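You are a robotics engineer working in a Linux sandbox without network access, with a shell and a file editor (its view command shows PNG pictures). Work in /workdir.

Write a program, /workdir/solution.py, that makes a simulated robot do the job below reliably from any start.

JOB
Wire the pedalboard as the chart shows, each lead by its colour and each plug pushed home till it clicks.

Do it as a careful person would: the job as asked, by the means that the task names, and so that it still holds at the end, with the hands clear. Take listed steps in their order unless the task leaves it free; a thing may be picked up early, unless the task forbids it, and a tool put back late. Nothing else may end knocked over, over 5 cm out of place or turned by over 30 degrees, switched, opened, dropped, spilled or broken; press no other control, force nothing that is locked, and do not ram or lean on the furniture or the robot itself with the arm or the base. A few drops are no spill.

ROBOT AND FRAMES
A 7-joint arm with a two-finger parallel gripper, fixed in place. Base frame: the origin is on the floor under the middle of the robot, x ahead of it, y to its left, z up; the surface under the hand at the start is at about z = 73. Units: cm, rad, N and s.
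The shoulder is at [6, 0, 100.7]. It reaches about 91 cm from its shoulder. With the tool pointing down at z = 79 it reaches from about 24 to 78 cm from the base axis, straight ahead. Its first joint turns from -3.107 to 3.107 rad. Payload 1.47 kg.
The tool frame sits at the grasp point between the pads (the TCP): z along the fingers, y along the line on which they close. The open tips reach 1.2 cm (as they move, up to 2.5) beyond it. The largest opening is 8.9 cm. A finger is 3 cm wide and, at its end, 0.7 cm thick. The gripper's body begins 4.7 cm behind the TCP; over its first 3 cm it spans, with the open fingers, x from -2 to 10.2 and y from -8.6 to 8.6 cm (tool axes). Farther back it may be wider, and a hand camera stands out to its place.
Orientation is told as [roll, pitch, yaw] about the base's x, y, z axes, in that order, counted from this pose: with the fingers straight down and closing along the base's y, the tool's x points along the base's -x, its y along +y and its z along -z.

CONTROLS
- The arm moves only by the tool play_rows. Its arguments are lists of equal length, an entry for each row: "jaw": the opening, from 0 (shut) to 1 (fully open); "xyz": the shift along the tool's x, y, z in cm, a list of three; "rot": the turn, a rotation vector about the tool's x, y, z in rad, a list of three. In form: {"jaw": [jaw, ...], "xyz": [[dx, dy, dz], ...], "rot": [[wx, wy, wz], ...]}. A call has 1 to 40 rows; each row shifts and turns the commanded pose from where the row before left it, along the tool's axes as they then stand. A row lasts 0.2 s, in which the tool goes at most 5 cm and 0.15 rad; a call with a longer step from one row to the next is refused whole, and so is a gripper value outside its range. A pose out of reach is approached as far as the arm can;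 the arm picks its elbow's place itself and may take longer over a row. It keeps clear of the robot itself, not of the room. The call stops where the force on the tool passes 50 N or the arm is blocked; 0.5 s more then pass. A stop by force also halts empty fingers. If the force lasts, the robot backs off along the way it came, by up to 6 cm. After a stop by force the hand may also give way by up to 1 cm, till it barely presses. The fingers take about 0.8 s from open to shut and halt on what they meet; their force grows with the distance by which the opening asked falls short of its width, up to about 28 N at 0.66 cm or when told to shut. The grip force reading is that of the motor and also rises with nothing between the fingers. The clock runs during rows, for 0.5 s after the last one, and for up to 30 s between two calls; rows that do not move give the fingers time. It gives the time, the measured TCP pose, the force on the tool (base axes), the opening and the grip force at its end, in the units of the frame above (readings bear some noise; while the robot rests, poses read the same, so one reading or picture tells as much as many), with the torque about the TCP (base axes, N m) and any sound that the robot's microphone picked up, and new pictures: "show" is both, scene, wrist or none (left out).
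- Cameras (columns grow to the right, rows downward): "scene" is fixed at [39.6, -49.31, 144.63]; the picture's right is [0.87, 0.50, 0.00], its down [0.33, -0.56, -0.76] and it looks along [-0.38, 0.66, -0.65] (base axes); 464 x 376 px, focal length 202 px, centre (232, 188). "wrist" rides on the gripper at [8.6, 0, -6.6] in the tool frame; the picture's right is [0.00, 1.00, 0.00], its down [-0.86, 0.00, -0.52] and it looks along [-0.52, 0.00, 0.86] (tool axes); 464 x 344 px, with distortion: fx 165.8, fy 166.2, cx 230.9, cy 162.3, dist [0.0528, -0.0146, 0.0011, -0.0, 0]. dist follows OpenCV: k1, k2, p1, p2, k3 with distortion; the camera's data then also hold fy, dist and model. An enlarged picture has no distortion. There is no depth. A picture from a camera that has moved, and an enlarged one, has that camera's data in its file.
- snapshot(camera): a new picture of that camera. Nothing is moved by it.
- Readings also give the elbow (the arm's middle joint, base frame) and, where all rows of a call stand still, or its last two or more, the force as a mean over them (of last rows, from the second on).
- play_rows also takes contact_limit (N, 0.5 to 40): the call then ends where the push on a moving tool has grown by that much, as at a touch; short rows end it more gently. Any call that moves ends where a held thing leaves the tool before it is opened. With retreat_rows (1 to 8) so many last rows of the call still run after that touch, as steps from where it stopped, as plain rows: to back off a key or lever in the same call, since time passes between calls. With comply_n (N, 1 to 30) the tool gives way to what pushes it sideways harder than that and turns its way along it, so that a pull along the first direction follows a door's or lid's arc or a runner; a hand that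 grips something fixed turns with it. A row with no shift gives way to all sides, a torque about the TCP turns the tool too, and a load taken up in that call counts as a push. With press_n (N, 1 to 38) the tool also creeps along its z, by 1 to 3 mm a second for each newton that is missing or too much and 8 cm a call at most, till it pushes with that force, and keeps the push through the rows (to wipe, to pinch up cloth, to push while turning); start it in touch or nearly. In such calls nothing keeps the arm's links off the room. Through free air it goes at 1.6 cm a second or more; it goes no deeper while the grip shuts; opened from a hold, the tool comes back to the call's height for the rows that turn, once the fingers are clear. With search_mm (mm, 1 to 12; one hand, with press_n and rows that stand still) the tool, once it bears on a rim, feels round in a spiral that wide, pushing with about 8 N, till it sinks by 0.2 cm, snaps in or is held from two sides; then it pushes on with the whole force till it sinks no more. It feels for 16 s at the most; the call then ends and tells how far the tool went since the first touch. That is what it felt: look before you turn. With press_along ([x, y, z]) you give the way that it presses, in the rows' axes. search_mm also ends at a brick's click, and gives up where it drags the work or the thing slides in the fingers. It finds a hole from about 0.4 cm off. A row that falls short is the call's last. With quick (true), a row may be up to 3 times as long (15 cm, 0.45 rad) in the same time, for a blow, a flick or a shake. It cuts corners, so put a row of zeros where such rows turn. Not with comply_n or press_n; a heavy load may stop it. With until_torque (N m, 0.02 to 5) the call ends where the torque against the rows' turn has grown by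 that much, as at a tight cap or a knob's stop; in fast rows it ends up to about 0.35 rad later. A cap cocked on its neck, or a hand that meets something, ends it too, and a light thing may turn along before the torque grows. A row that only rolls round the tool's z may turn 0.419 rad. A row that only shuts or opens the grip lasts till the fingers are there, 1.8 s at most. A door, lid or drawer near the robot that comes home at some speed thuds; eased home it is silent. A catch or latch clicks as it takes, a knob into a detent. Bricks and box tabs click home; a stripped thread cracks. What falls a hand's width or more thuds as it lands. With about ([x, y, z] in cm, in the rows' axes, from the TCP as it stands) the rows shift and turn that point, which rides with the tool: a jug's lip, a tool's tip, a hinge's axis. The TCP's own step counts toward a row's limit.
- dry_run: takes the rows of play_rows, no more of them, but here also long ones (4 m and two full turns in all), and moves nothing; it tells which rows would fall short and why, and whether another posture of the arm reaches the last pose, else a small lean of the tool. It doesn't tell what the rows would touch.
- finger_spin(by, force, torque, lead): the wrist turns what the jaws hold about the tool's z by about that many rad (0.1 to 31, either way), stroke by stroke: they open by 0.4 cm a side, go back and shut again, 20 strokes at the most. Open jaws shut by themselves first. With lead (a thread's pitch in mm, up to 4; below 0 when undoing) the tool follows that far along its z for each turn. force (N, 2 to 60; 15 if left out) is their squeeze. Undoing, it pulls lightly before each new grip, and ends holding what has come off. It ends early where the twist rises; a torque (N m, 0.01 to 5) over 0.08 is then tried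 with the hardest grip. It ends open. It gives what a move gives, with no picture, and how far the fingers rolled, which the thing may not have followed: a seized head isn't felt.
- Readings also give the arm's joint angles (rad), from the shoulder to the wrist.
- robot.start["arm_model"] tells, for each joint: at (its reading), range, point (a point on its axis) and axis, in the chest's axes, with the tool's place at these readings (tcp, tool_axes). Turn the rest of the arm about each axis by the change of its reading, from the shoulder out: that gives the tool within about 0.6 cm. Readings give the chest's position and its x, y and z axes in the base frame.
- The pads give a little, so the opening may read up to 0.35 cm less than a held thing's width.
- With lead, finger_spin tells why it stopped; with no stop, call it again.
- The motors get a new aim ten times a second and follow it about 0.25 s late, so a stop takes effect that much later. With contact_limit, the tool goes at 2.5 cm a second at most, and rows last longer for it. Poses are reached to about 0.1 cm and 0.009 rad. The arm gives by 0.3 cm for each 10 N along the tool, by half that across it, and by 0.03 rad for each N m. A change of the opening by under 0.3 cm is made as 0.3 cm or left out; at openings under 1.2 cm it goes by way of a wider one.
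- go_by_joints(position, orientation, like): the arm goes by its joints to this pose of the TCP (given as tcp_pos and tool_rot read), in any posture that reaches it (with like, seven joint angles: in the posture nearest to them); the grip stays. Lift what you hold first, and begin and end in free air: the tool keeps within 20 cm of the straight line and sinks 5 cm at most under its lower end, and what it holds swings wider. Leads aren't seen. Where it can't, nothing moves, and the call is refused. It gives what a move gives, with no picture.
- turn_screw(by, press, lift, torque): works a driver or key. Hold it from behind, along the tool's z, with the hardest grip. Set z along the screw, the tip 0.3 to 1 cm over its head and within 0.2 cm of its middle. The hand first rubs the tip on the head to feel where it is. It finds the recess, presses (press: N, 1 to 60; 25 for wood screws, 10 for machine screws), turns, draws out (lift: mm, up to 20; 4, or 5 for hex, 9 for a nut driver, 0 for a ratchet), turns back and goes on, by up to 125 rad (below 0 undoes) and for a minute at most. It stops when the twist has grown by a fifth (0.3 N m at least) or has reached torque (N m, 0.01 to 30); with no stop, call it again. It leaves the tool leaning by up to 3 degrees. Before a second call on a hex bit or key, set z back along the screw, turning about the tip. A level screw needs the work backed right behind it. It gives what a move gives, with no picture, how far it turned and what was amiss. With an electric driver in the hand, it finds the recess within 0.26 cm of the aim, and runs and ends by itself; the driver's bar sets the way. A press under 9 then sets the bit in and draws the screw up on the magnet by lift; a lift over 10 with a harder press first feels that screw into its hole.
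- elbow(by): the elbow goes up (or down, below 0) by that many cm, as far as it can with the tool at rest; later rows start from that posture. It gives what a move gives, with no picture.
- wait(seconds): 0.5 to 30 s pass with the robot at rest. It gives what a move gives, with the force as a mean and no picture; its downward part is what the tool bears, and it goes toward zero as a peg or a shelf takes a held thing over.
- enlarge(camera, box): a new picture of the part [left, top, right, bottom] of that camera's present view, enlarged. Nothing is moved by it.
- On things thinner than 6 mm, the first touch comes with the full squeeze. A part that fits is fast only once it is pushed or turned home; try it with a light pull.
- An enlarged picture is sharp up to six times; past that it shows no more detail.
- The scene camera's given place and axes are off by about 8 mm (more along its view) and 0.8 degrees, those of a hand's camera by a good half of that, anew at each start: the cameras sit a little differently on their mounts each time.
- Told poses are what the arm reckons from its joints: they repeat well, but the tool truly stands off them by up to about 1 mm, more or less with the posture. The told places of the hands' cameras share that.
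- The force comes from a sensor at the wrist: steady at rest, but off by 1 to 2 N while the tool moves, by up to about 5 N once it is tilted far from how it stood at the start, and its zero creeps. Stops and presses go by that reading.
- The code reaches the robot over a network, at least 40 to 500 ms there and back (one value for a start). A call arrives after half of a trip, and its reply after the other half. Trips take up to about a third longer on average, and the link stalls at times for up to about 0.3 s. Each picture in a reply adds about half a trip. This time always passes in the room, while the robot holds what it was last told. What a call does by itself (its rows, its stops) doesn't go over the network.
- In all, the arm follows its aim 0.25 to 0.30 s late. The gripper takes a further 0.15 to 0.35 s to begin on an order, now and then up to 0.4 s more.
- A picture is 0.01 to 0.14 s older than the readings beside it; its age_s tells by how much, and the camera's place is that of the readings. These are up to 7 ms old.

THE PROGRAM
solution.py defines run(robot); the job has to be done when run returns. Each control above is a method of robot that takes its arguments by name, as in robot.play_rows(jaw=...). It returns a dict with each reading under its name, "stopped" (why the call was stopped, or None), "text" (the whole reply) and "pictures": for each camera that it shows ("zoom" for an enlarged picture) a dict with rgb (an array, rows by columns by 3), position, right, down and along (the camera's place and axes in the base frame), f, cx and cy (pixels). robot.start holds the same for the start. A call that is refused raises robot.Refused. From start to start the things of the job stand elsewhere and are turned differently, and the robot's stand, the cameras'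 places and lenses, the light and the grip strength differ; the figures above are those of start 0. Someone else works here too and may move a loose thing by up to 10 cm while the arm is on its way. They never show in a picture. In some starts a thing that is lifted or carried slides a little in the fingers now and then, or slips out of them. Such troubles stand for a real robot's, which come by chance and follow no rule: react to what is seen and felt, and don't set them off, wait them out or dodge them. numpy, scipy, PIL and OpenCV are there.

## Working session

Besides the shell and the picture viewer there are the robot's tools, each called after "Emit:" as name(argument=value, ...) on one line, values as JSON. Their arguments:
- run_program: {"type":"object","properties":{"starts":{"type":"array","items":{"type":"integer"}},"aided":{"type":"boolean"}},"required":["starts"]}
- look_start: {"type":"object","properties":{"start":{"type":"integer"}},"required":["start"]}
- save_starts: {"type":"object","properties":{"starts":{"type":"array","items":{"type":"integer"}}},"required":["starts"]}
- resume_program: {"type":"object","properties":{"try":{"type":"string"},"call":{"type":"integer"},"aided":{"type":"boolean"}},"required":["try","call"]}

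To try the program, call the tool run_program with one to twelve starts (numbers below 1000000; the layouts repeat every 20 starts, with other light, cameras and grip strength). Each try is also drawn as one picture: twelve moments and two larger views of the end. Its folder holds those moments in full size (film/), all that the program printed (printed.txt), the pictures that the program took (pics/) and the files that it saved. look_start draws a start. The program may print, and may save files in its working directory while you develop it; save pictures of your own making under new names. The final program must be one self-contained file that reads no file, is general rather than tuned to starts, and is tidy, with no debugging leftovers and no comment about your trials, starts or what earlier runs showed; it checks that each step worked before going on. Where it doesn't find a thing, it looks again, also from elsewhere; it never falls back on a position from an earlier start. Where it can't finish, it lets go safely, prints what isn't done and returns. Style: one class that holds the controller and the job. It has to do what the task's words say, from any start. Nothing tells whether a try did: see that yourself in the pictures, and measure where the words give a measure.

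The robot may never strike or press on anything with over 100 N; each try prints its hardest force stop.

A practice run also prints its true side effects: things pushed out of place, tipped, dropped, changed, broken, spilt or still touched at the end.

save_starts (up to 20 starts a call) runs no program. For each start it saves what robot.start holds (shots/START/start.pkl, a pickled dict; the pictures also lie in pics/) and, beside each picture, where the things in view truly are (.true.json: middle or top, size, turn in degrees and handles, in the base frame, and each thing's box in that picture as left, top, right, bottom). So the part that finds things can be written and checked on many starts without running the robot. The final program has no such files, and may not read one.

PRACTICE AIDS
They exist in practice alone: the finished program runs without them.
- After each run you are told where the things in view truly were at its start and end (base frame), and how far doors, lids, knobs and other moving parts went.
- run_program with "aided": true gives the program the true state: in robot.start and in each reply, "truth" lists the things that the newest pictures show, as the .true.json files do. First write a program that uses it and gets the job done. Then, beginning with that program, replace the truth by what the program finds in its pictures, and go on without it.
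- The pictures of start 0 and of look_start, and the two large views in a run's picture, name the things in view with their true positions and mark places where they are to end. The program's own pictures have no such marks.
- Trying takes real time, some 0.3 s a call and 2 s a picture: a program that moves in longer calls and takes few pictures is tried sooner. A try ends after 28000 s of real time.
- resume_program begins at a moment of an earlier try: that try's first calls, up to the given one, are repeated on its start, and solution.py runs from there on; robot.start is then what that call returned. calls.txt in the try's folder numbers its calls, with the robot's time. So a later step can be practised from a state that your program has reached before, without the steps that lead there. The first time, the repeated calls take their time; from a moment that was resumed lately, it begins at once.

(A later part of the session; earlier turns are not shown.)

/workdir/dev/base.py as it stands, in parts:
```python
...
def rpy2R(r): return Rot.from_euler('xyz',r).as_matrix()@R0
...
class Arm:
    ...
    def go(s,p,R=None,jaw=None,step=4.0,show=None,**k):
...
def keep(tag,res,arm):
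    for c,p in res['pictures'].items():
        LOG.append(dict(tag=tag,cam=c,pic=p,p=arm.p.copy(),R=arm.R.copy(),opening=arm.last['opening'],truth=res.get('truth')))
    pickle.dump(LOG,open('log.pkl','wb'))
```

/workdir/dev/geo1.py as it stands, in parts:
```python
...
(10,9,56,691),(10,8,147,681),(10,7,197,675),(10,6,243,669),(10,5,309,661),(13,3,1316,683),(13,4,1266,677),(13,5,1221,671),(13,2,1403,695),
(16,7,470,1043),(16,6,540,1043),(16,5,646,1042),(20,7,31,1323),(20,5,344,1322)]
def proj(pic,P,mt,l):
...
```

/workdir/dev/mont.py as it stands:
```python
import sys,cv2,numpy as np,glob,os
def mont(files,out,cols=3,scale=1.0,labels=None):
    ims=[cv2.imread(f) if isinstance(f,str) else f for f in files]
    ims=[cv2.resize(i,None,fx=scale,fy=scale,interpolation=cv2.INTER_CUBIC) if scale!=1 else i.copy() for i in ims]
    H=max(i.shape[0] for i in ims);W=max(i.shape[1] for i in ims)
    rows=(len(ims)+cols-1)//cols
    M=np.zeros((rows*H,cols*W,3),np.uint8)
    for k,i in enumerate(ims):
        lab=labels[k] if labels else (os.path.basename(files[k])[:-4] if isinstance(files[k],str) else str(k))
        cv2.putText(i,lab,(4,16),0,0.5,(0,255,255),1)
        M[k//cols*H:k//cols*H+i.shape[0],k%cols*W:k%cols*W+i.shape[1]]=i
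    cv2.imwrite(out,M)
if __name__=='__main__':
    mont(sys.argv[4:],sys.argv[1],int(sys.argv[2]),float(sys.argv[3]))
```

View /workdir/dev/a.png

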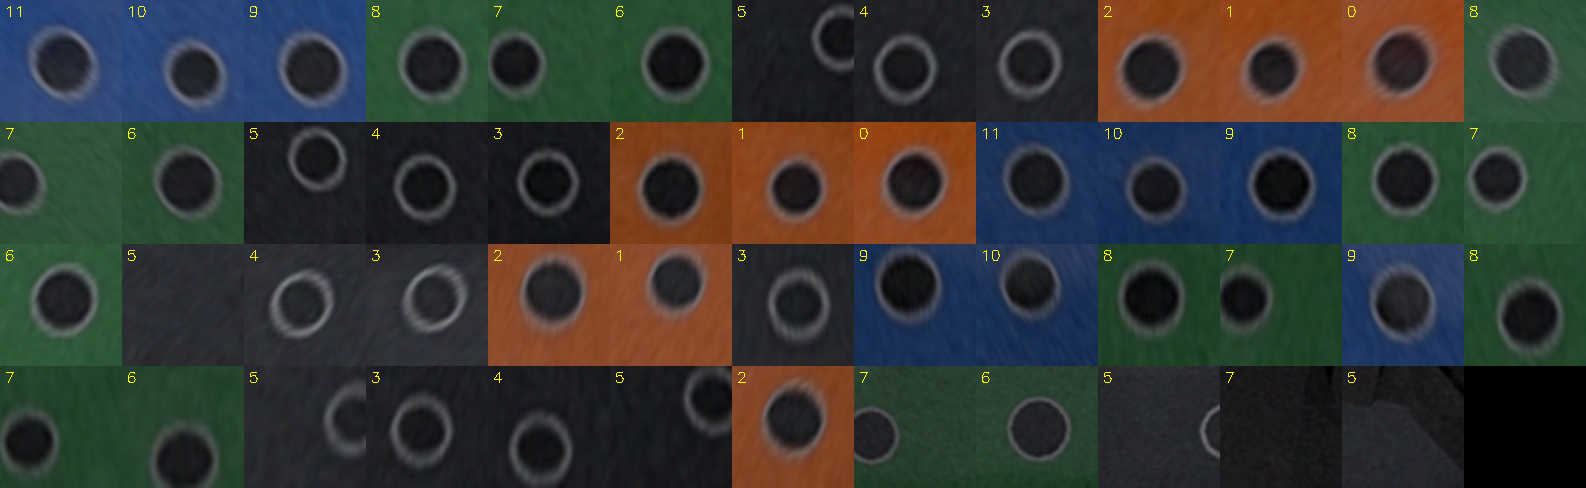

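```bash
cd /workdir; sed -i 's/(20,7,31,1323),(20,5,344,1322)/(20,8,31,1323),(20,4,344,1322)/' dev/geo1.py; python3 dev/geo1.py | tail -14
```

```text
0 11 0.84 0.41 | 0 10 0.87 0.36 | 0 9 0.89 0.41 | 0 8 0.85 0.41 | 0 7 0.82 0.37 | 0 6 0.83 0.41 | 1 5 0.9 0.36 | 1 4 0.91 0.36 | 1 3 0.91 0.36 | 1 2 0.85 0.41 | 1 1 0.83 0.37 | 1 0 0.82 0.41 | 2 8 0.84 0.41 | 2 7 0.84 0.36 | 2 6 0.84 0.41 | 2 5 0.92 0.36 | 2 4 0.93 0.36 | 2 3 0.92 0.36 | 3 2 0.88 0.41 | 3 1 0.87 0.37 | 3 0 0.86 0.41 | 4 11 0.9 0.41 | 4 10 0.9 0.36 | 4 9 0.89 0.41 | 5 8 0.86 0.41 | 5 7 0.85 0.37 | 5 6 0.87 0.41 | 5 5 0.92 0.36 | 5 4 0.92 0.36 | 5 3 0.9 0.36 | 7 2 0.86 0.41 | 7 1 0.85 0.37 | 7 3 0.89 0.36 | 8 9 0.88 0.41 | 8 10 0.83 0.36 | 8 8 0.8 0.41 | 8 7 0.78 0.37 | 10 9 0.84 0.41 | 10 8 0.82 0.41 | 10 7 0.8 0.37 | 10 6 0.78 0.41 | 10 5 0.85 0.36 | 13 3 0.88 0.36 | 13 4 0.88 0.36 | 13 5 0.86 0.36 | 13 2 0.85 0.41 | 16 7 0.92 0.36 | 16 6 0.91 0.41 | 16 5 0.96 0.36 | 20 8 0.9 0.41 | 20 4 0.96 0.36 | 
rms 0.20867981768006844 [-1.065e-01  3.672e-01 -3.050e-01  3.000e-04  1.000e-02 -5.000e-03]
[[54.786 28.833 78.932]
 [54.85  25.895 78.879]
 [54.843 22.89  78.885]
 [54.858 18.303 78.866]
 [54.868 15.312 78.851]
 [54.87  12.314 78.862]
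 [54.881  7.71  78.837]
 [54.9    4.712 78.833]
 [54.906  1.708 78.812]
 [54.915 -2.899 78.798]
 [54.921 -5.901 78.802]
 [54.949 -8.943 78.777]]
```

```bash
cd /workdir; cat > dev/geo2.py <<'EOF'
import json,sys,numpy as np,cv2
from scipy.spatial.transform import Rotation as Rot
R0=np.diag([-1.0,1.0,-1.0])
mt=np.array([-1.065e-01,3.672e-01,-3.050e-01,3.000e-04,1.000e-02,-5.000e-03])
def proj(pic,P):
    Rc=np.array([pic['right'],pic['down'],pic['along']]).T; U,_,V=np.linalg.svd(Rc); Rc=U@V
    c=np.array(pic['position'])+R0@mt[:3]; Rc=Rc@Rot.from_rotvec(mt[3:]).as_matrix()
    q=(P-c)@Rc
    return np.stack([pic['f']*q[...,0]/q[...,2]+pic['cx'],pic['f']*q[...,1]/q[...,2]+pic['cy']],-1)
out=[]
for n,c in [('011',[45.7,28,74.65]),('013',[37.7,32.6,74.55])]:
    pic=json.load(open(f'runs/002_start8/pics/{n}_zoom.json')); im=cv2.imread(f'runs/002_start8/pics/{n}_zoom.png')
    gy=np.arange(-800,800)*0.00625; gx=np.arange(-200,200)*0.00625
    G=np.array(c)+np.stack([gx[:,None]+0*gy,gy[None]+0*gx[:,None],np.zeros((400,1600))],-1)
    m=proj(pic,G).astype(np.float32); r=cv2.remap(im,m[...,0],m[...,1],cv2.INTER_CUBIC)
    for k in range(-50,50):
        x=800+k*16; cv2.line(r,(x,0),(x,25 if k%10==0 else 15 if k%5==0 else 7),(0,255,255),1)
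        if k%10==0: cv2.putText(r,str(k//10),(x-5,42),0,0.5,(0,255,255),1)
    for k in range(-12,13):
        y=200+k*16; cv2.line(r,(0,y),(25 if k%10==0 else 15 if k%5==0 else 7,y),(0,255,255),1)
    out.append(r)
cv2.imwrite('dev/a.png',np.vstack(out))
EOF
python3 dev/geo2.py
```

```text
(no output)
```

View /workdir/dev/a.png

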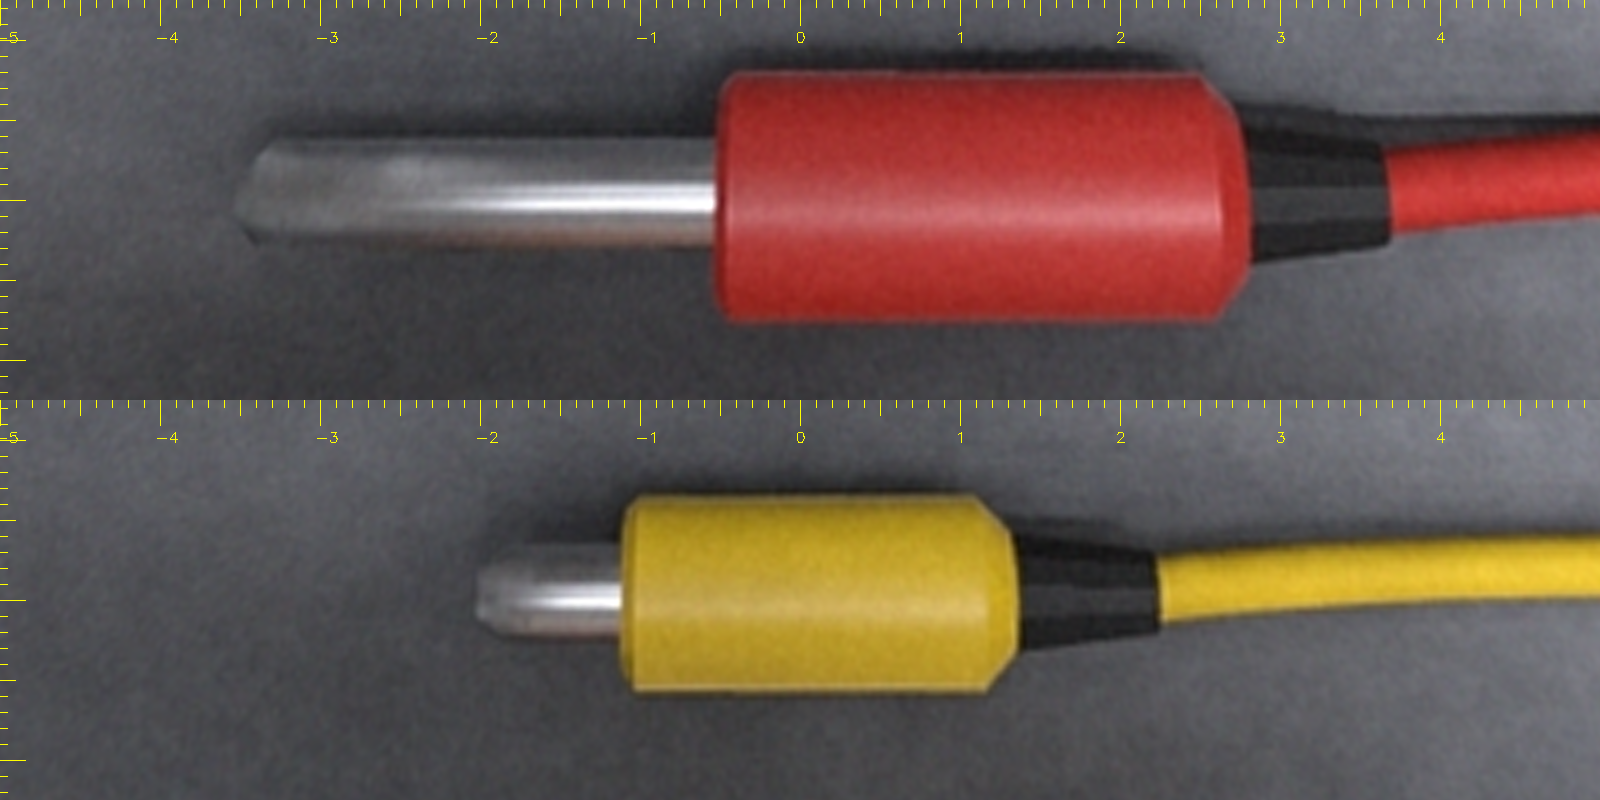

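```bash
cd /workdir; sed -i "s/        print('go',np.round(p,2),'->',s.last\['text'\].replace('\\\\n',' | '))/        s.say('go')/" dev/base.py; python3 - <<'EOF'
s=open('/workdir/dev/base.py').read()
s=s.replace("LOG=[]","""    def say(s,tag):
        l=s.last; known=('stopped','text','time','tcp_pos','tool_rot','wrist_force','torque','opening','grasp_force','joint angles','elbow','chest position','chest axes','truth','pictures')
        extra=[x for x in l['text'].split('\\n') if x.split(':')[0] not in known and not x.startswith('joints allow')]
        print(tag,l['time'],l['tcp_pos'],l['tool_rot'],'F',l['wrist_force'],'o',l['opening'],l['grasp_force'],'q',np.round(l['joint angles'],2).tolist(),extra or '',{k:l[k] for k in l if k not in known and not k.startswith('joints allow')} or '')
    def take(s,r,tag=''):
        s.last=r; s.p=np.array(r['tcp_pos'],float); s.R=rpy2R(r['tool_rot']); s.say(tag); return r
LOG=[]""")
open('/workdir/dev/base.py','w').write(s)
EOF
cat dev/base.py > solution.py; cat >> solution.py <<'EOF'
def run(robot):
    a=Arm(robot)
    def plug(c,yaw,jack,sy):
        d=np.array([np.cos(yaw),np.sin(yaw),0]); back=1.3 if jack else 0.6; rad=0.65 if jack else 0.55
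        g=np.array([c[0],c[1],76.62])-back*d; R=rpy2R([0,0,yaw])
        j1=np.arctan2(g[1],g[0]-6); j7=(j1-yaw)%(2*np.pi)-np.pi
        a.take(robot.go_by_joints(position=(g+[0,0,14]).tolist(),orientation=[0,0,yaw],like=[j1,-0.1,0,2.2,0,1.0,j7]),'joints')
        a.go(g+[0,0,3],R,jaw=0.3); a.go(g+[0,0,3],R,show='wrist'); keep('above',a.last,a)
        a.go(g,R,step=1); a.go(g,R)
        a.go(g,R,jaw=0); a.take(robot.wait(seconds=0.7),'shut')
        dz=a.p[2]-74-rad
        a.go(g+[0,0,7],R,step=1.5,show='both'); keep('lift',a.last,a)
        keep('lift',robot.enlarge(camera='wrist',box=[170,170,300,280]),a)
        tip=back+(3.5 if jack else 2.1)
        pre=np.array([54.9-tip-0.7,sy,78.8+0.0037*(sy-10)+0.04+dz]); R=rpy2R([0,0,0])
        a.go(pre+[0,0,3],R,step=1.5); a.go(pre,R,step=1); a.go(pre,R,show='both'); keep('pre',a.last,a)
        keep('pre',robot.enlarge(camera='wrist',box=[170,170,300,280]),a)
        n=int((0.7+(3 if jack else 0.95)+0.7)/0.2)
        for k in range(1,n+1):
            a.last=robot.play_rows(jaw=[0]*3,xyz=[[-0.2,0,0],[0,0,0],[0,0,0]],rot=[[0,0,0]]*3); a.take(a.last,'in %.1f'%(0.2*k-0.7))
            if a.last['wrist_force'][0]<-22: break
        keep('in',robot.enlarge(camera='wrist',box=[170,170,300,280]),a)
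        a.go(a.p,jaw=(2*rad+0.8)/8.9); a.take(robot.wait(seconds=0.7),'open')
        a.go(a.p+[0,0,7],step=1.5,show='both'); keep('done',a.last,a)
        a.go([46,sy,96],show='wrist'); keep('done',a.last,a)
    plug([41.5,17.4],np.pi/2,False,4.71)
    plug([49.5,28.0],-np.pi/2,True,22.89)
    plug([49.5,-9.0],np.pi/2,True,-2.9)
    a.go([46,10,100],show='both'); keep('end',a.last,a)
EOF
```

```text
(no output)
```

Emit:
run_program(starts=[8], aided=true)

```text
start 8: the program ran to its end; ended at 163 s after 110 calls; force stops 2, the hardest at 50 N; side effects: none; picture: runs/004_start8/film.png
truly, at the start (base frame, cm): red patch lead middle [47.6, 39.5, 74.3]; red jack plug middle [45.7, 28.0, 74.7], turned 73.0 degrees; red jack plug middle [49.5, 28.0, 74.7], turned 89.0 degrees; blue patch lead middle [47.6, -19.0, 74.3]; blue jack plug middle [45.7, -9.0, 74.7], turned 82.0 degrees; blue jack plug middle [49.5, -9.0, 74.7], turned 124.0 degrees; yellow power lead middle [39.6, 41.8, 74.2]; yellow power plug middle [37.7, 32.6, 74.5], turned 95.0 degrees; yellow power plug middle [41.5, 32.6, 74.5], turned 96.0 degrees; white power lead middle [39.6, 8.0, 74.2]; white power plug middle [37.7, 17.4, 74.5], turned 84.0 degrees; white power plug middle [41.5, 17.4, 74.5], turned 89.0 degrees; purple power lead middle [39.6, -20.5, 74.2]; purple power plug middle [37.7, -9.6, 74.5], turned 90.0 degrees; purple power plug middle [41.5, -9.6, 74.5], turned 90.0 degrees; pedalboard middle [61.6, 10.0, 78.4], turned -90.0 degrees
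truly, at the end (base frame, cm): red patch lead middle [47.6, 39.5, 74.3]; red jack plug middle [45.7, 28.0, 74.7], turned 15.0 degrees; red jack plug middle [49.5, 28.0, 74.7], turned 16.0 degrees; blue patch lead middle [47.8, -19.0, 74.3]; blue jack plug middle [45.8, -9.0, 74.7], turned 74.0 degrees; blue jack plug middle [49.6, -9.0, 74.7], turned 115.0 degrees; yellow power lead middle [39.6, 41.8, 74.2]; yellow power plug middle [37.7, 32.6, 74.5], turned 63.0 degrees; yellow power plug middle [41.5, 32.6, 74.5], turned 65.0 degrees; white power lead middle [42.0, 5.4, 75.6]; white power plug middle [37.9, 17.3, 74.6], turned -166.0 degrees; white power plug middle [53.9, 4.7, 78.8], turned -97.0 degrees; purple power lead middle [39.6, -20.5, 74.2]; purple power plug middle [37.7, -9.6, 74.5], turned 80.0 degrees; purple power plug middle [41.5, -9.6, 74.5], turned 97.0 degrees; pedalboard middle [61.6, 10.0, 78.4], turned -90.0 degrees
22, -0.15, 2.23, 0.05, 0.69, 3.04] ['mean force: [-0.16, -0.01, 0.24]', 'stops so far: 2, the hardest at 50 N'] {'mean force': [-0.16, -0.01, 0.24], 'stops so far': '2, the hardest at 50 N'}
in 3.1 148.6 [53.13, -2.88, 82.08] [0.0, -0.002, 0.0] F [-0.3, -0.1, 0.4] o 0.0 0.0 q [0.09, 0.23, -0.15, 2.22, 0.05, 0.7, 3.04] ['mean force: [-0.23, -0.09, 0.25]', 'stops so far: 2, the hardest at 50 N'] {'mean force': [-0.23, -0.09, 0.25], 'stops so far': '2, the hardest at 50 N'}
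in 3.3 149.9 [53.34, -2.9, 82.09] [0.0, -0.002, 0.0] F [-0.2, -0.1, 0.2] o 0.0 0.0 q [0.09, 0.24, -0.15, 2.21, 0.06, 0.7, 3.04] ['mean force: [-0.2, 0.06, 0.28]', 'stops so far: 2, the hardest at 50 N'] {'mean force': [-0.2, 0.06, 0.28], 'stops so far': '2, the hardest at 50 N'}
in 3.5 151.2 [53.52, -2.84, 82.07] [0.0, 0.0, -0.002] F [-1.5, -0.7, 0.6] o 0.0 0.1 q [0.09, 0.24, -0.15, 2.2, 0.06, 0.7, 3.04] ['mean force: [-1.41, -0.57, 0.65]', 'stops so far: 2, the hardest at 50 N'] {'mean force': [-1.41, -0.57, 0.65], 'stops so far': '2, the hardest at 50 N'}
in 3.7 153.1 [53.53, -2.85, 82.06] [0.0, 0.006, 0.0] F [-5.8, 0.1, 2.6] o 0.0 21.8 q [0.09, 0.24, -0.15, 2.2, 0.06, 0.71, 3.04] ['mean force: [-5.75, 0.1, 2.43]', 'stops so far: 2, the hardest at 50 N'] {'mean force': [-5.75, 0.1, 2.43], 'stops so far': '2, the hardest at 50 N'}
go 155.2 [53.53, -2.84, 82.07] [0.0, 0.002, 0.0] F [-0.7, 0.3, 0.5] o 2.08 0.0 q [0.09, 0.24, -0.15, 2.2, 0.06, 0.7, 3.04] ['mean force: [-0.74, 0.11, 0.3]', 'stops so far: 2, the hardest at 50 N'] {'mean force': [-0.74, 0.11, 0.3], 'stops so far': '2, the hardest at 50 N'}
open 156.8 [53.52, -2.85, 82.06] [0.0, 0.002, 0.0] F [-0.3, 0.1, 0.3] o 2.08 0.1 q [0.09, 0.24, -0.15, 2.2, 0.06, 0.7, 3.04] ['mean force: [-0.29, 0.09, 0.42]', 'stops so far: 2, the hardest at 50 N'] {'mean force': [-0.29, 0.09, 0.42], 'stops so far': '2, the hardest at 50 N'}
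go 158.5 [53.74, -2.88, 89.12] [0.0, 0.002, 0.0] F [-0.3, 0.2, 0.3] o 2.08 0.2 q [0.1, 0.12, -0.17, 2.13, 0.02, 0.9, 3.06] ['stops so far: 2, the hardest at 50 N'] {'stops so far': '2, the hardest at 50 N'}
go 161.5 [46.03, -2.85, 96.0] [0.0, -0.004, 0.0] F [-0.1, -0.2, 0.2] o 2.08 0.0 q [1.64, 0.77, -1.97, 2.24, 0.72, 1.33, 2.48] ['stops so far: 2, the hardest at 50 N'] {'stops so far': '2, the hardest at 50 N'}
go 163.2 [46.02, 9.97, 100.04] [-0.002, 0.0, 0.0] F [0.1, 0.3, 0.2] o 2.08 0.1 q [1.83, 0.87, -1.99, 2.11, 0.78, 1.51, 2.74] ['stops so far: 2, the hardest at 50 N'] {'stops so far': '2, the hardest at 50 N'}
```

```bash
cd /workdir/runs/004_start8; sed -e 's/{.*//' printed.txt | cut -c1-260 | grep -v '^in [0-9]' ; grep '^in' printed.txt | head -14 | sed -e 's/{.*//' | cut -c1-250; python3 -c "
import pickle,sys,json
sys.path.insert(0,'/workdir/dev')
from mont import mont
L=pickle.load(open('log.pkl','rb'))
mont([l['pic']['rgb'][...,::-1] for l in L[:20]],'/workdir/dev/a.png',5,0.8,[l['tag'] for l in L])
"
```

```text
joints 5.8 [41.55, 16.77, 90.63] [0.005, 0.0, 1.571] F [0.0, -0.1, 0.1] o 8.88 0.1 q [0.39, -0.18, 0.05, 2.41, 0.01, 0.91, 2.0]  
go 7.9 [41.46, 16.83, 79.59] [-0.005, 0.002, 1.573] F [-0.1, -0.1, 0.0] o 2.72 0.0 q [0.38, 0.07, 0.06, 2.53, -0.02, 0.54, 2.03]  
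go 8.8 [41.62, 16.81, 79.66] [0.002, 0.0, 1.564] F [-0.1, -0.1, 0.0] o 2.72 0.0 q [0.38, 0.07, 0.06, 2.52, -0.01, 0.55, 2.02]  
go 10.4 [41.43, 16.82, 76.61] [0.002, 0.0, 1.573] F [-0.1, -0.2, 0.1] o 2.72 0.1 q [0.38, 0.16, 0.06, 2.53, -0.02, 0.45, 2.02]  
go 11.4 [41.54, 16.77, 76.59] [0.002, 0.0, 1.573] F [0.1, -0.3, -0.1] o 2.72 0.0 q [0.38, 0.16, 0.06, 2.53, -0.02, 0.45, 2.02]  
go 12.9 [41.45, 16.79, 76.7] [-0.007, 0.002, 1.572] F [0.0, -0.4, 0.6] o 1.04 27.7 q [0.39, 0.15, 0.05, 2.54, -0.03, 0.44, 2.04]  
shut 14.2 [41.44, 16.79, 76.7] [-0.007, 0.002, 1.572] F [0.1, -0.2, 0.6] o 1.04 27.6 q [0.39, 0.15, 0.05, 2.54, -0.03, 0.44, 2.04] ['mean force: [0.11, -0.25, 0.62]'] 
go 16.0 [41.49, 16.78, 83.53] [0.0, -0.002, 1.573] F [0.0, 0.0, -0.1] o 1.04 28.0 q [0.38, -0.04, 0.06, 2.5, 0.0, 0.67, 2.01]  
go 19.6 [51.51, 4.71, 84.01] [0.0, 0.001, -0.002] F [-0.5, -0.1, -0.3] o 1.08 27.9 q [0.97, 0.23, -0.88, 2.25, 0.26, 0.76, 3.05]  
go 21.2 [51.5, 4.68, 80.91] [-0.002, 0.003, -0.002] F [-0.3, -0.1, 0.0] o 1.08 27.6 q [0.92, 0.32, -0.82, 2.27, 0.36, 0.69, 2.98]  
go 22.1 [51.49, 4.68, 81.05] [0.007, -0.007, -0.002] F [0.1, 0.1, -0.2] o 1.04 27.8 q [0.92, 0.3, -0.82, 2.28, 0.36, 0.68, 2.98]  
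in -0.5 23.9 [51.72, 4.73, 81.05] [0.005, -0.007, -0.002] F [-0.2, -0.2, -0.2] o 1.04 28.0 q [0.92, 0.31, -0.82, 2.27, 0.37, 0.68, 2.98] ['mean force: [-0.03, -0.14, -0.14]'] 
in -0.3 25.2 [51.89, 4.71, 81.04] [0.005, -0.007, -0.002] F [-0.1, -0.1, -0.2] o 1.04 27.4 q [0.91, 0.32, -0.82, 2.26, 0.37, 0.69, 2.97] ['mean force: [-0.06, -0.11, -0.14]'] 
in -0.1 26.6 [52.08, 4.68, 81.04] [0.005, -0.007, -0.002] F [0.0, 0.0, -0.1] o 1.04 27.5 q [0.91, 0.32, -0.81, 2.25, 0.38, 0.69, 2.97] ['mean force: [-0.15, 0.0, -0.15]'] 
go 40.0 [53.2, 4.72, 81.07] [0.005, 0.003, -0.002] F [-0.2, -0.1, 0.0] o 1.84 0.0 q [0.88, 0.36, -0.79, 2.2, 0.4, 0.72, 2.95] ['mean force: [-0.46, -0.18, 0.0]'] 
open 41.4 [53.2, 4.72, 81.07] [0.005, 0.003, -0.002] F [-0.2, 0.0, 0.1] o 1.84 0.0 q [0.88, 0.36, -0.79, 2.2, 0.4, 0.72, 2.95] ['mean force: [-0.31, -0.05, 0.03]'] 
go 43.1 [53.69, 4.82, 88.04] [0.004, -0.006, -0.002] F [-0.2, 0.0, -0.1] o 1.84 0.1 q [1.01, 0.22, -0.94, 2.14, 0.24, 0.88, 3.07]  
go 44.8 [46.0, 4.64, 95.99] [0.002, -0.007, 0.002] F [-0.3, -0.1, 0.0] o 1.84 0.1 q [2.07, 0.48, -2.09, 2.27, 0.46, 1.16, 2.88]  
joints 50.1 [49.51, 29.32, 90.62] [-0.003, 0.003, -1.571] F [-0.1, -0.1, -0.1] o 1.84 0.0 q [0.62, 0.24, -0.03, 1.92, 0.01, 0.98, -0.99]  
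go 51.5 [49.54, 29.24, 79.63] [-0.002, -0.003, -1.573] F [-0.6, -0.1, 0.1] o 2.64 0.0 q [0.61, 0.42, -0.02, 2.01, 0.0, 0.71, -0.98]  
go 52.4 [49.51, 29.31, 79.61] [0.0, -0.003, -1.573] F [-0.3, 0.0, 0.1] o 2.64 0.1 q [0.61, 0.42, -0.02, 2.01, 0.0, 0.71, -0.98]  
go 53.8 [49.7, 29.39, 77.49] [0.036, 0.012, -1.569] F [-5.7, -3.7, 15.0] o 2.68 0.4 q [0.61, 0.45, -0.02, 2.05, -0.0, 0.6, -0.97]  
go 54.8 [49.71, 29.43, 77.48] [0.04, 0.01, -1.58] F [-10.5, -7.1, 28.9] o 2.68 0.7 q [0.62, 0.46, -0.02, 2.05, -0.01, 0.6, -0.96]  
go 56.1 [50.09, 29.46, 77.84] [0.023, 0.003, -1.576] F [0.1, 0.2, 0.6] o 1.08 0.1 q [0.61, 0.46, -0.01, 2.02, -0.01, 0.64, -0.97] ['stops so far: 1, the hardest at 50 N', 'stopped in row 1: the force on the tool passed its limit at 50 N (the readings are from 
shut 57.5 [50.21, 29.46, 77.84] [0.016, 0.009, -1.574] F [-1.0, -0.4, 3.1] o 1.32 0.1 q [0.6, 0.47, -0.01, 2.01, 0.0, 0.65, -0.98] ['mean force: [-0.99, -0.56, 2.99]', 'stops so far: 1, the hardest at 50 N'] 
go 59.1 [49.45, 29.34, 83.53] [0.007, 0.002, -1.576] F [0.0, 0.1, 0.3] o 0.0 22.2 q [0.6, 0.34, -0.0, 2.0, -0.0, 0.79, -0.97] ['stops so far: 1, the hardest at 50 N'] 
go 62.7 [49.43, 22.94, 85.1] [-0.003, 0.0, 0.007] F [-0.6, 0.3, 0.0] o 0.0 22.2 q [0.29, 0.23, 0.2, 2.12, -0.07, 0.8, -2.61] ['stops so far: 1, the hardest at 50 N'] 
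go 64.2 [49.42, 22.85, 82.01] [-0.004, 0.0, -0.005] F [-0.3, -0.3, 0.0] o 0.0 22.4 q [0.3, 0.28, 0.2, 2.14, -0.09, 0.72, -2.59] ['stops so far: 1, the hardest at 50 N'] 
go 65.1 [49.4, 22.93, 82.14] [0.005, -0.002, -0.007] F [-0.3, 0.0, 0.0] o 0.0 22.0 q [0.29, 0.28, 0.2, 2.15, -0.08, 0.72, -2.6] ['stops so far: 1, the hardest at 50 N'] 
in -0.5 66.9 [49.61, 22.9, 82.12] [0.005, 0.0, -0.005] F [-0.1, 0.0, 0.2] o 0.0 21.9 q [0.29, 0.29, 0.2, 2.14, -0.08, 0.72, -2.6] ['mean force: [-0.22, -0.08, 0.07]', 'stops so far: 1, the hardest at 50 N'] 
in -0.3 68.3 [49.79, 22.85, 82.11] [0.005, 0.0, -0.005] F [-0.2, -0.2, 0.1] o 0.0 22.0 q [0.29, 0.29, 0.2, 2.13, -0.08, 0.72, -2.6] ['mean force: [-0.3, -0.02, 0.07]', 'stops so far: 1, the hardest at 50 N'] 
in -0.1 69.6 [49.99, 22.91, 82.13] [0.005, 0.0, -0.005] F [-0.3, -0.1, 0.1] o 0.0 22.2 q [0.29, 0.3, 0.2, 2.13, -0.08, 0.72, -2.6] ['mean force: [-0.28, -0.14, 0.2]', 'stops so far: 1, the hardest at 50 N'] 
go 97.2 [53.51, 22.89, 82.15] [0.004, 0.005, -0.004] F [-0.9, -0.2, 0.5] o 2.08 0.1 q [0.3, 0.38, 0.15, 1.99, -0.07, 0.78, -2.64] ['mean force: [-1.25, -0.42, 0.13]', 'stops so far: 1, the hardest at 50 N'] 
open 98.6 [53.51, 22.88, 82.15] [0.004, 0.005, -0.004] F [-0.4, 0.2, 0.4] o 2.08 0.0 q [0.3, 0.38, 0.15, 1.99, -0.07, 0.78, -2.64] ['mean force: [-0.51, 0.08, 0.32]', 'stops so far: 1, the hardest at 50 N'] 
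go 100.3 [53.69, 22.87, 89.14] [0.004, 0.005, -0.004] F [-0.1, 0.0, 0.2] o 2.08 0.0 q [0.29, 0.28, 0.17, 1.92, -0.05, 0.95, -2.66] ['stops so far: 1, the hardest at 50 N'] 
go 102.0 [46.05, 22.9, 95.97] [0.004, 0.003, -0.004] F [-0.1, 0.4, 0.3] o 2.08 0.0 q [0.3, -0.02, 0.21, 2.08, 0.01, 1.08, -2.63] ['stops so far: 1, the hardest at 50 N'] 
joints 107.4 [49.51, -10.34, 90.56] [0.0, 0.0, 1.572] F [-0.2, 0.1, 0.2] o 2.08 0.1 q [-0.09, 0.0, -0.14, 2.23, 0.0, 0.92, 1.34] ['stops so far: 1, the hardest at 50 N'] 
go 108.7 [49.47, -10.29, 79.68] [0.003, -0.002, 1.572] F [-0.5, -0.1, 0.3] o 2.68 0.0 q [-0.1, 0.22, -0.13, 2.33, 0.05, 0.61, 1.3] ['stops so far: 1, the hardest at 50 N'] 
go 109.7 [49.49, -10.27, 79.59] [0.0, 0.0, 1.573] F [-0.1, -0.1, 0.1] o 2.68 0.0 q [-0.1, 0.22, -0.13, 2.33, 0.05, 0.6, 1.3] ['stops so far: 1, the hardest at 50 N'] 
go 111.1 [49.69, -10.3, 77.45] [-0.042, 0.002, 1.566] F [-8.6, 2.4, 16.3] o 2.68 0.0 q [-0.11, 0.26, -0.12, 2.36, 0.09, 0.48, 1.28] ['stops so far: 1, the hardest at 50 N'] 
go 112.1 [49.68, -10.34, 77.44] [-0.042, 0.002, 1.573] F [-13.3, 4.8, 30.1] o 2.68 0.1 q [-0.11, 0.26, -0.12, 2.36, 0.08, 0.48, 1.27] ['stops so far: 1, the hardest at 50 N'] 
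go 113.6 [51.0, -10.36, 77.95] [-0.029, 0.005, 1.576] F [-0.7, 0.3, 0.4] o 0.0 0.2 q [-0.1, 0.28, -0.13, 2.3, 0.07, 0.53, 1.29] ['stops so far: 2, the hardest at 50 N', 'stopped in row 1: the force on the tool passed its limit at 50 N (the readings are from af
shut 114.9 [50.98, -10.37, 77.94] [-0.017, 0.007, 1.574] F [-0.3, 0.2, 0.7] o 0.0 0.1 q [-0.09, 0.29, -0.13, 2.29, 0.07, 0.55, 1.29] ['mean force: [-0.3, 0.34, 0.61]', 'stops so far: 2, the hardest at 50 N'] 
go 116.5 [49.48, -10.27, 83.55] [-0.002, 0.003, 1.574] F [-0.3, 0.1, 0.0] o 0.0 0.2 q [-0.08, 0.12, -0.15, 2.31, 0.02, 0.71, 1.32] ['stops so far: 2, the hardest at 50 N'] 
go 120.1 [49.53, -2.99, 85.17] [0.002, 0.005, -0.002] F [-0.2, 0.0, 0.0] o 0.0 0.1 q [0.09, 0.06, -0.16, 2.33, 0.02, 0.76, 3.06] ['stops so far: 2, the hardest at 50 N'] 
go 121.6 [49.41, -2.92, 82.05] [0.0, -0.002, 0.0] F [-0.2, 0.0, 0.3] o 0.0 0.0 q [0.09, 0.13, -0.16, 2.36, 0.03, 0.66, 3.05] ['stops so far: 2, the hardest at 50 N'] 
go 122.6 [49.41, -2.93, 82.08] [0.0, -0.002, 0.0] F [-0.2, 0.0, 0.2] o 0.0 0.0 q [0.09, 0.12, -0.16, 2.36, 0.03, 0.66, 3.05] ['stops so far: 2, the hardest at 50 N'] 
in -0.5 124.3 [49.53, -2.84, 82.09] [0.0, -0.002, 0.0] F [-0.1, -0.1, 0.5] o 0.0 0.0 q [0.09, 0.13, -0.16, 2.36, 0.03, 0.66, 3.05] ['mean force: [-0.09, 0.02, 0.37]', 'stops so far: 2, the hardest at 50 N'] 
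in -0.3 125.7 [49.75, -2.88, 82.09] [0.0, -0.002, 0.0] F [-0.3, 0.2, 0.3] o 0.0 0.1 q [0.09, 0.13, -0.16, 2.35, 0.04, 0.66, 3.05] ['mean force: [-0.14, 0.11, 0.29]', 'stops so far: 2, the hardest at 50 N'] 
in -0.1 127.0 [49.95, -2.91, 82.09] [0.0, -0.002, 0.0] F [-0.1, 0.1, 0.5] o 0.0 0.1 q [0.09, 0.14, -0.16, 2.34, 0.04, 0.66, 3.05] ['mean force: [-0.16, 0.08, 0.29]', 'stops so far: 2, the hardest at 50 N'] 
go 155.2 [53.53, -2.84, 82.07] [0.0, 0.002, 0.0] F [-0.7, 0.3, 0.5] o 2.08 0.0 q [0.09, 0.24, -0.15, 2.2, 0.06, 0.7, 3.04] ['mean force: [-0.74, 0.11, 0.3]', 'stops so far: 2, the hardest at 50 N'] 
open 156.8 [53.52, -2.85, 82.06] [0.0, 0.002, 0.0] F [-0.3, 0.1, 0.3] o 2.08 0.1 q [0.09, 0.24, -0.15, 2.2, 0.06, 0.7, 3.04] ['mean force: [-0.29, 0.09, 0.42]', 'stops so far: 2, the hardest at 50 N'] 
go 158.5 [53.74, -2.88, 89.12] [0.0, 0.002, 0.0] F [-0.3, 0.2, 0.3] o 2.08 0.2 q [0.1, 0.12, -0.17, 2.13, 0.02, 0.9, 3.06] ['stops so far: 2, the hardest at 50 N'] 
go 161.5 [46.03, -2.85, 96.0] [0.0, -0.004, 0.0] F [-0.1, -0.2, 0.2] o 2.08 0.0 q [1.64, 0.77, -1.97, 2.24, 0.72, 1.33, 2.48] ['stops so far: 2, the hardest at 50 N'] 
go 163.2 [46.02, 9.97, 100.04] [-0.002, 0.0, 0.0] F [0.1, 0.3, 0.2] o 2.08 0.1 q [1.83, 0.87, -1.99, 2.11, 0.78, 1.51, 2.74] ['stops so far: 2, the hardest at 50 N'] 
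in -0.5 23.9 [51.72, 4.73, 81.05] [0.005, -0.007, -0.002] F [-0.2, -0.2, -0.2] o 1.04 28.0 q [0.92, 0.31, -0.82, 2.27, 0.37, 0.68, 2.98] ['mean force: [-0.03, -0.14, -0.14]'] 
in -0.3 25.2 [51.89, 4.71, 81.04] [0.005, -0.007, -0.002] F [-0.1, -0.1, -0.2] o 1.04 27.4 q [0.91, 0.32, -0.82, 2.26, 0.37, 0.69, 2.97] ['mean force: [-0.06, -0.11, -0.14]'] 
in -0.1 26.6 [52.08, 4.68, 81.04] [0.005, -0.007, -0.002] F [0.0, 0.0, -0.1] o 1.04 27.5 q [0.91, 0.32, -0.81, 2.25, 0.38, 0.69, 2.97] ['mean force: [-0.15, 0.0, -0.15]'] 
in 0.1 27.9 [52.27, 4.7, 81.04] [0.005, -0.005, -0.002] F [-1.8, -0.9, 0.2] o 1.04 27.9 q [0.9, 0.33, -0.81, 2.24, 0.38, 0.7, 2.97] ['mean force: [-1.88, -0.74, 0.31]'] 
in 0.3 29.2 [52.38, 4.7, 81.03] [0.005, -0.003, -0.004] F [-4.1, -1.3, 1.3] o 1.04 27.4 q [0.9, 0.34, -0.81, 2.24, 0.39, 0.7, 2.97] ['mean force: [-4.06, -1.35, 1.23]'] 
in 0.5 30.6 [52.5, 4.72, 81.02] [0.005, -0.002, -0.003] F [-6.3, -1.3, 2.5] o 1.04 27.9 q [0.9, 0.34, -0.8, 2.23, 0.39, 0.7, 2.96] ['mean force: [-6.29, -1.29, 2.51]'] 
in 0.7 31.9 [52.53, 4.72, 81.03] [0.005, 0.002, -0.003] F [-10.5, -1.2, 4.8] o 1.04 28.0 q [0.89, 0.34, -0.8, 2.23, 0.39, 0.71, 2.96] ['mean force: [-10.49, -1.2, 4.95]'] 
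in 0.9 33.2 [52.67, 4.73, 81.05] [0.005, 0.004, -0.003] F [-11.8, -0.9, 5.5] o 1.04 27.9 q [0.89, 0.35, -0.8, 2.22, 0.39, 0.72, 2.96] ['mean force: [-11.46, -1.05, 5.25]'] 
in 1.1 34.6 [52.74, 4.69, 81.05] [0.005, 0.005, -0.004] F [-14.3, -1.2, 6.5] o 1.04 27.8 q [0.88, 0.35, -0.8, 2.21, 0.39, 0.72, 2.96] ['mean force: [-14.16, -1.21, 6.48]'] 
in 1.3 35.9 [52.82, 4.72, 81.05] [0.005, 0.009, -0.002] F [-16.4, -1.0, 7.4] o 1.04 28.0 q [0.88, 0.36, -0.8, 2.21, 0.4, 0.73, 2.96] ['mean force: [-16.44, -1.15, 7.4]'] 
in 1.5 37.2 [53.2, 4.72, 81.07] [0.005, 0.003, -0.002] F [-12.4, -1.3, 5.6] o 1.04 27.7 q [0.87, 0.37, -0.79, 2.2, 0.4, 0.73, 2.95] ['mean force: [-12.24, -1.34, 5.42]', 'heard: snap'] 
in -0.5 66.9 [49.61, 22.9, 82.12] [0.005, 0.0, -0.005] F [-0.1, 0.0, 0.2] o 0.0 21.9 q [0.29, 0.29, 0.2, 2.14, -0.08, 0.72, -2.6] ['mean force: [-0.22, -0.08, 0.07]', 'stops so far: 1, the hardest at 50 N'] 
in -0.3 68.3 [49.79, 22.85, 82.11] [0.005, 0.0, -0.005] F [-0.2, -0.2, 0.1] o 0.0 22.0 q [0.29, 0.29, 0.2, 2.13, -0.08, 0.72, -2.6] ['mean force: [-0.3, -0.02, 0.07]', 'stops so far: 1, the hardest at 50 N'] 
in -0.1 69.6 [49.99, 22.91, 82.13] [0.005, 0.0, -0.005] F [-0.3, -0.1, 0.1] o 0.0 22.2 q [0.29, 0.3, 0.2, 2.13, -0.08, 0.72, -2.6] ['mean force: [-0.28, -0.14, 0.2]', 'stops so far: 1, the hardest at 50 N'] 
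```

View /workdir/dev/a.png

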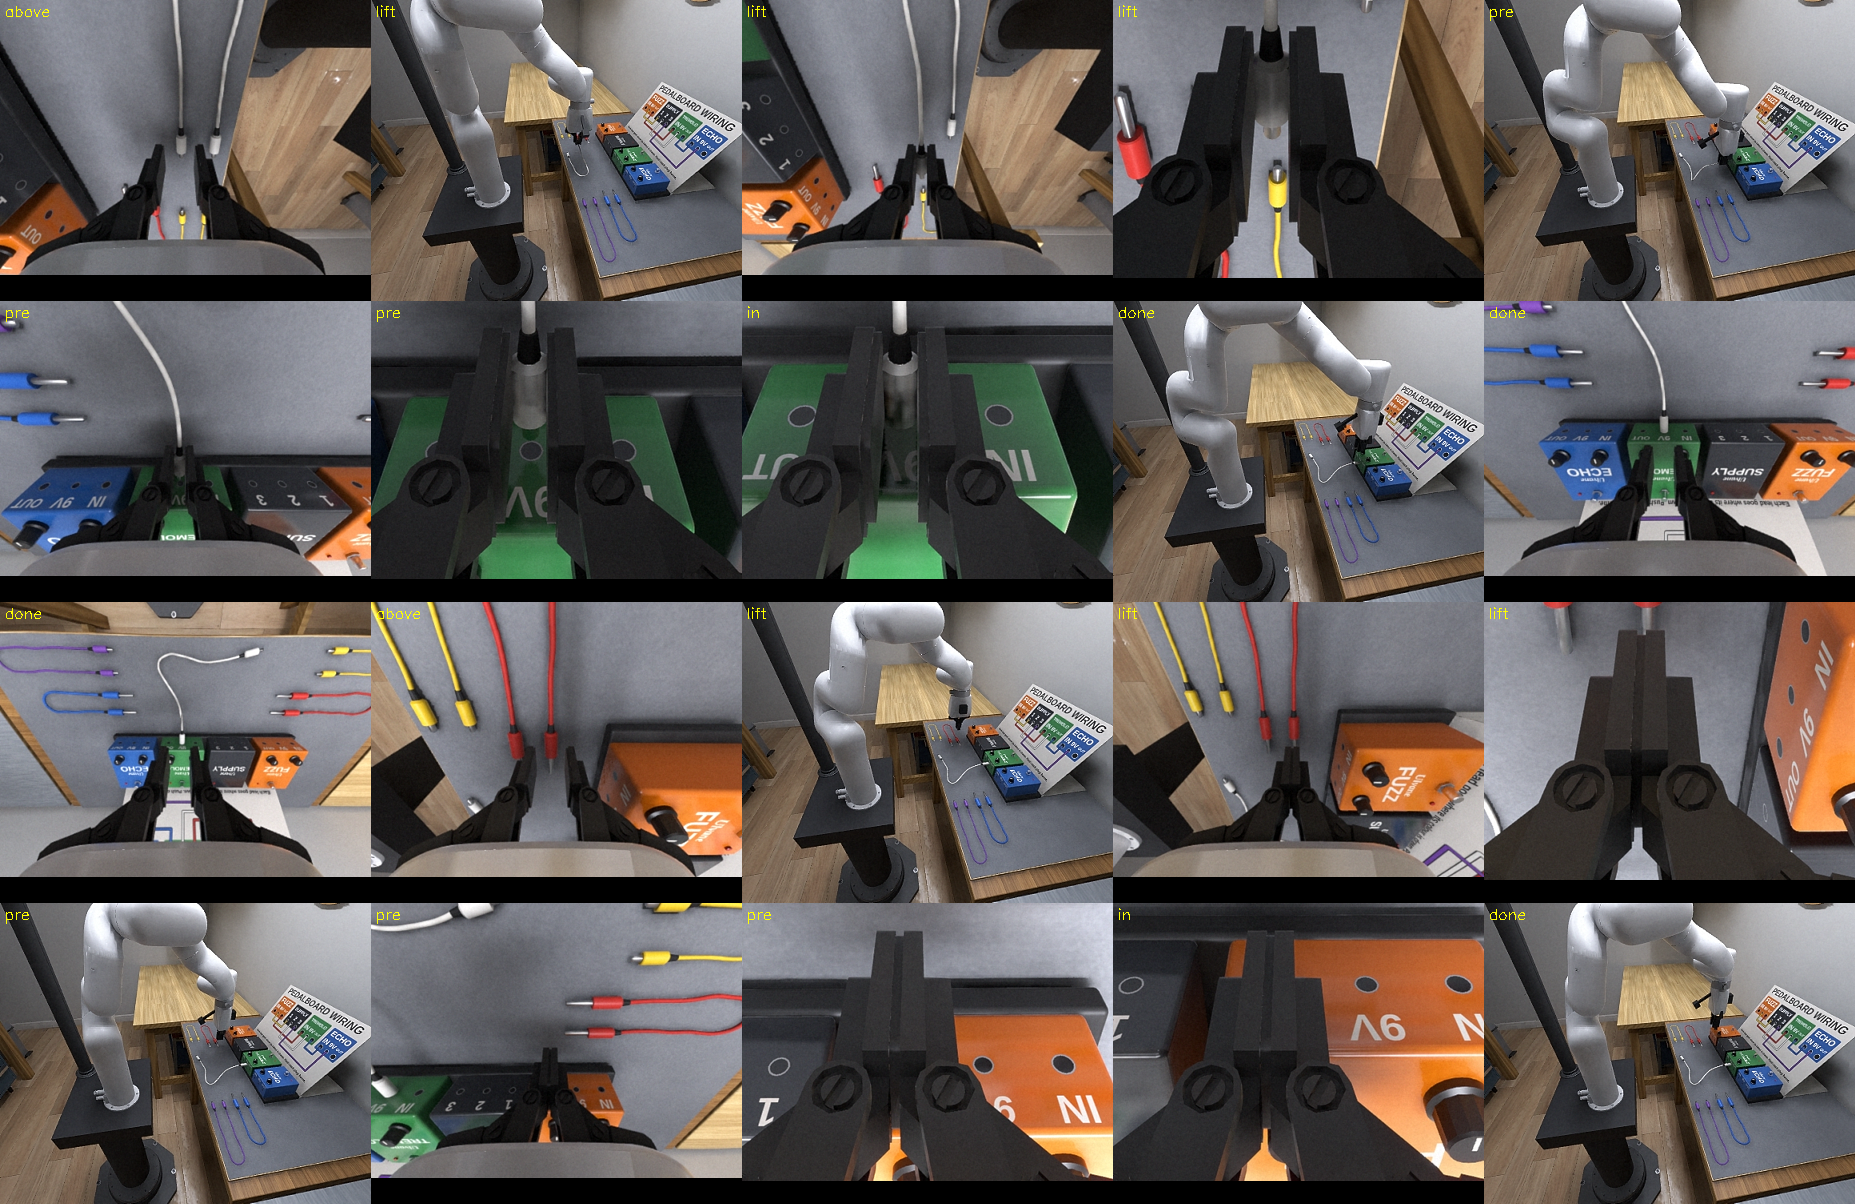

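```bash
cd /workdir; python3 - <<'EOF'
s=open('/workdir/dev/base.py').read()
s=s.replace("""extra or '',{k:l[k] for k in l if k not in known and not k.startswith('joints allow')} or '')""","""[x[:90] for x in extra if not x.startswith(('mean','stops so'))] or '',[k for k in l if k not in known and not k.startswith(('joints allow','mean','stops so'))] or '')""")
open('/workdir/dev/base.py','w').write(s)
EOF
cat dev/base.py > solution.py; cat >> solution.py <<'EOF'
def run(robot):
    a=Arm(robot); say=a.say; a.say=lambda t:None
    R=rpy2R([0,0,-np.pi/2])
    a.take(robot.go_by_joints(position=[50,14,92],orientation=[0,0,-np.pi/2],like=[0.3,-0.1,0,2.2,0,1.0,-1.2]),'joints')
    a.go([50,14,90],R,jaw=0.27,show='scene'); keep('side',a.last,a); keep('side',robot.enlarge(camera='scene',box=[240,100,340,220]),a)
    for d in [-0.5,2.2,2.8,3.4,4.0,4.5,5.0,5.5,6.0,6.5,7.0]:
        z=85 if d<3 else 82.5 if d<4.2 else 80.5
        a.go([55-d,14,z],R); a.go([55-d,14,76.7],R,step=0.25,contact_limit=2)
        print('PROBE',d,a.p,a.last['wrist_force'],a.last['torque'],a.last['stopped'])
        a.go([55-d,14,z],R)
    a.go([48,14,88],R)
    R=rpy2R([0,0,0])
    a.go([48,15.3,88],R)
    for d in [1.2,1.7,2.2,3.0,4.0]:
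        a.go([55-d,15.3,85],R); a.go([55-d,15.3,76.7],R,step=0.25,contact_limit=2)
        print('FRONT',d,a.p,a.last['wrist_force'],a.last['torque'],a.last['stopped'])
        a.go([55-d,15.3,85],R)
    a.go([48,15.3,88],R)
    a.say=say
    def plug(c,yaw,jack,sy,roll=0):
        d=np.array([np.cos(yaw),np.sin(yaw),0]); back=1.3 if jack else 0.6; rad=0.65 if jack else 0.55
        R=rpy2R([roll,0,yaw]); dz=2.5-(rad-0.1-(rad+1.0)*abs(np.sin(roll)))
        g=np.array([c[0],c[1],74+rad])-back*d-dz*R[:,2]
        j1=np.arctan2(g[1],g[0]-6); j7=(j1-yaw)%(2*np.pi)-np.pi
        a.take(robot.go_by_joints(position=(g+[0,0,14]).tolist(),orientation=[roll,0,yaw],like=[j1,-0.1,0,2.2,0,1.0,j7]),'joints')
        a.go(g-3*R[:,2],R,jaw=(2*rad+0.8)/8.9); a.go(g-3*R[:,2],R,show='wrist'); keep('above',a.last,a)
        keep('above',robot.enlarge(camera='wrist',box=[170,130,300,230]),a)
        a.go(g,R,step=0.3,contact_limit=3)
        a.go(g,R,jaw=0)
        a.go(g+[0,0,7],R,step=1.5)
        keep('lift',robot.enlarge(camera='wrist',box=[170,170,300,280]),a)
        tip=back+(3.5 if jack else 2.1)
        pre=np.array([54.95-tip-1.2,sy,78.8+0.0037*(sy-10)+0.04+dz]); R=rpy2R([0,0,0])
        a.go(pre+[0,0,2],R,step=1.5); a.go(pre,R,step=1)
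        keep('pre',robot.enlarge(camera='wrist',box=[170,170,300,280]),a)
        n=int((1.2+(3 if jack else 0.95)+1.1)/0.3)
        for k in range(1,n+1):
            a.last=robot.play_rows(jaw=[0],xyz=[[-0.3,0,0]],rot=[[0,0,0]]); a.take(a.last,'in %.1f'%(0.3*k-1.2)) if k>3 else 0
            if a.last['wrist_force'][0]<-28 or 'snap' in a.last['text']: break
        keep('in',robot.enlarge(camera='wrist',box=[170,170,300,280]),a)
        a.go(a.p,jaw=(2*rad+0.8)/8.9)
        a.go(a.p+[0,0,7],step=1.5)
        a.go([46,sy,96],show='wrist'); keep('done',a.last,a)
    plug([49.5,28.0],-np.pi/2,True,22.89,0.17)
    plug([37.7,-9.6],np.pi/2,False,12.3)
EOF
```

```text
(no output)
```

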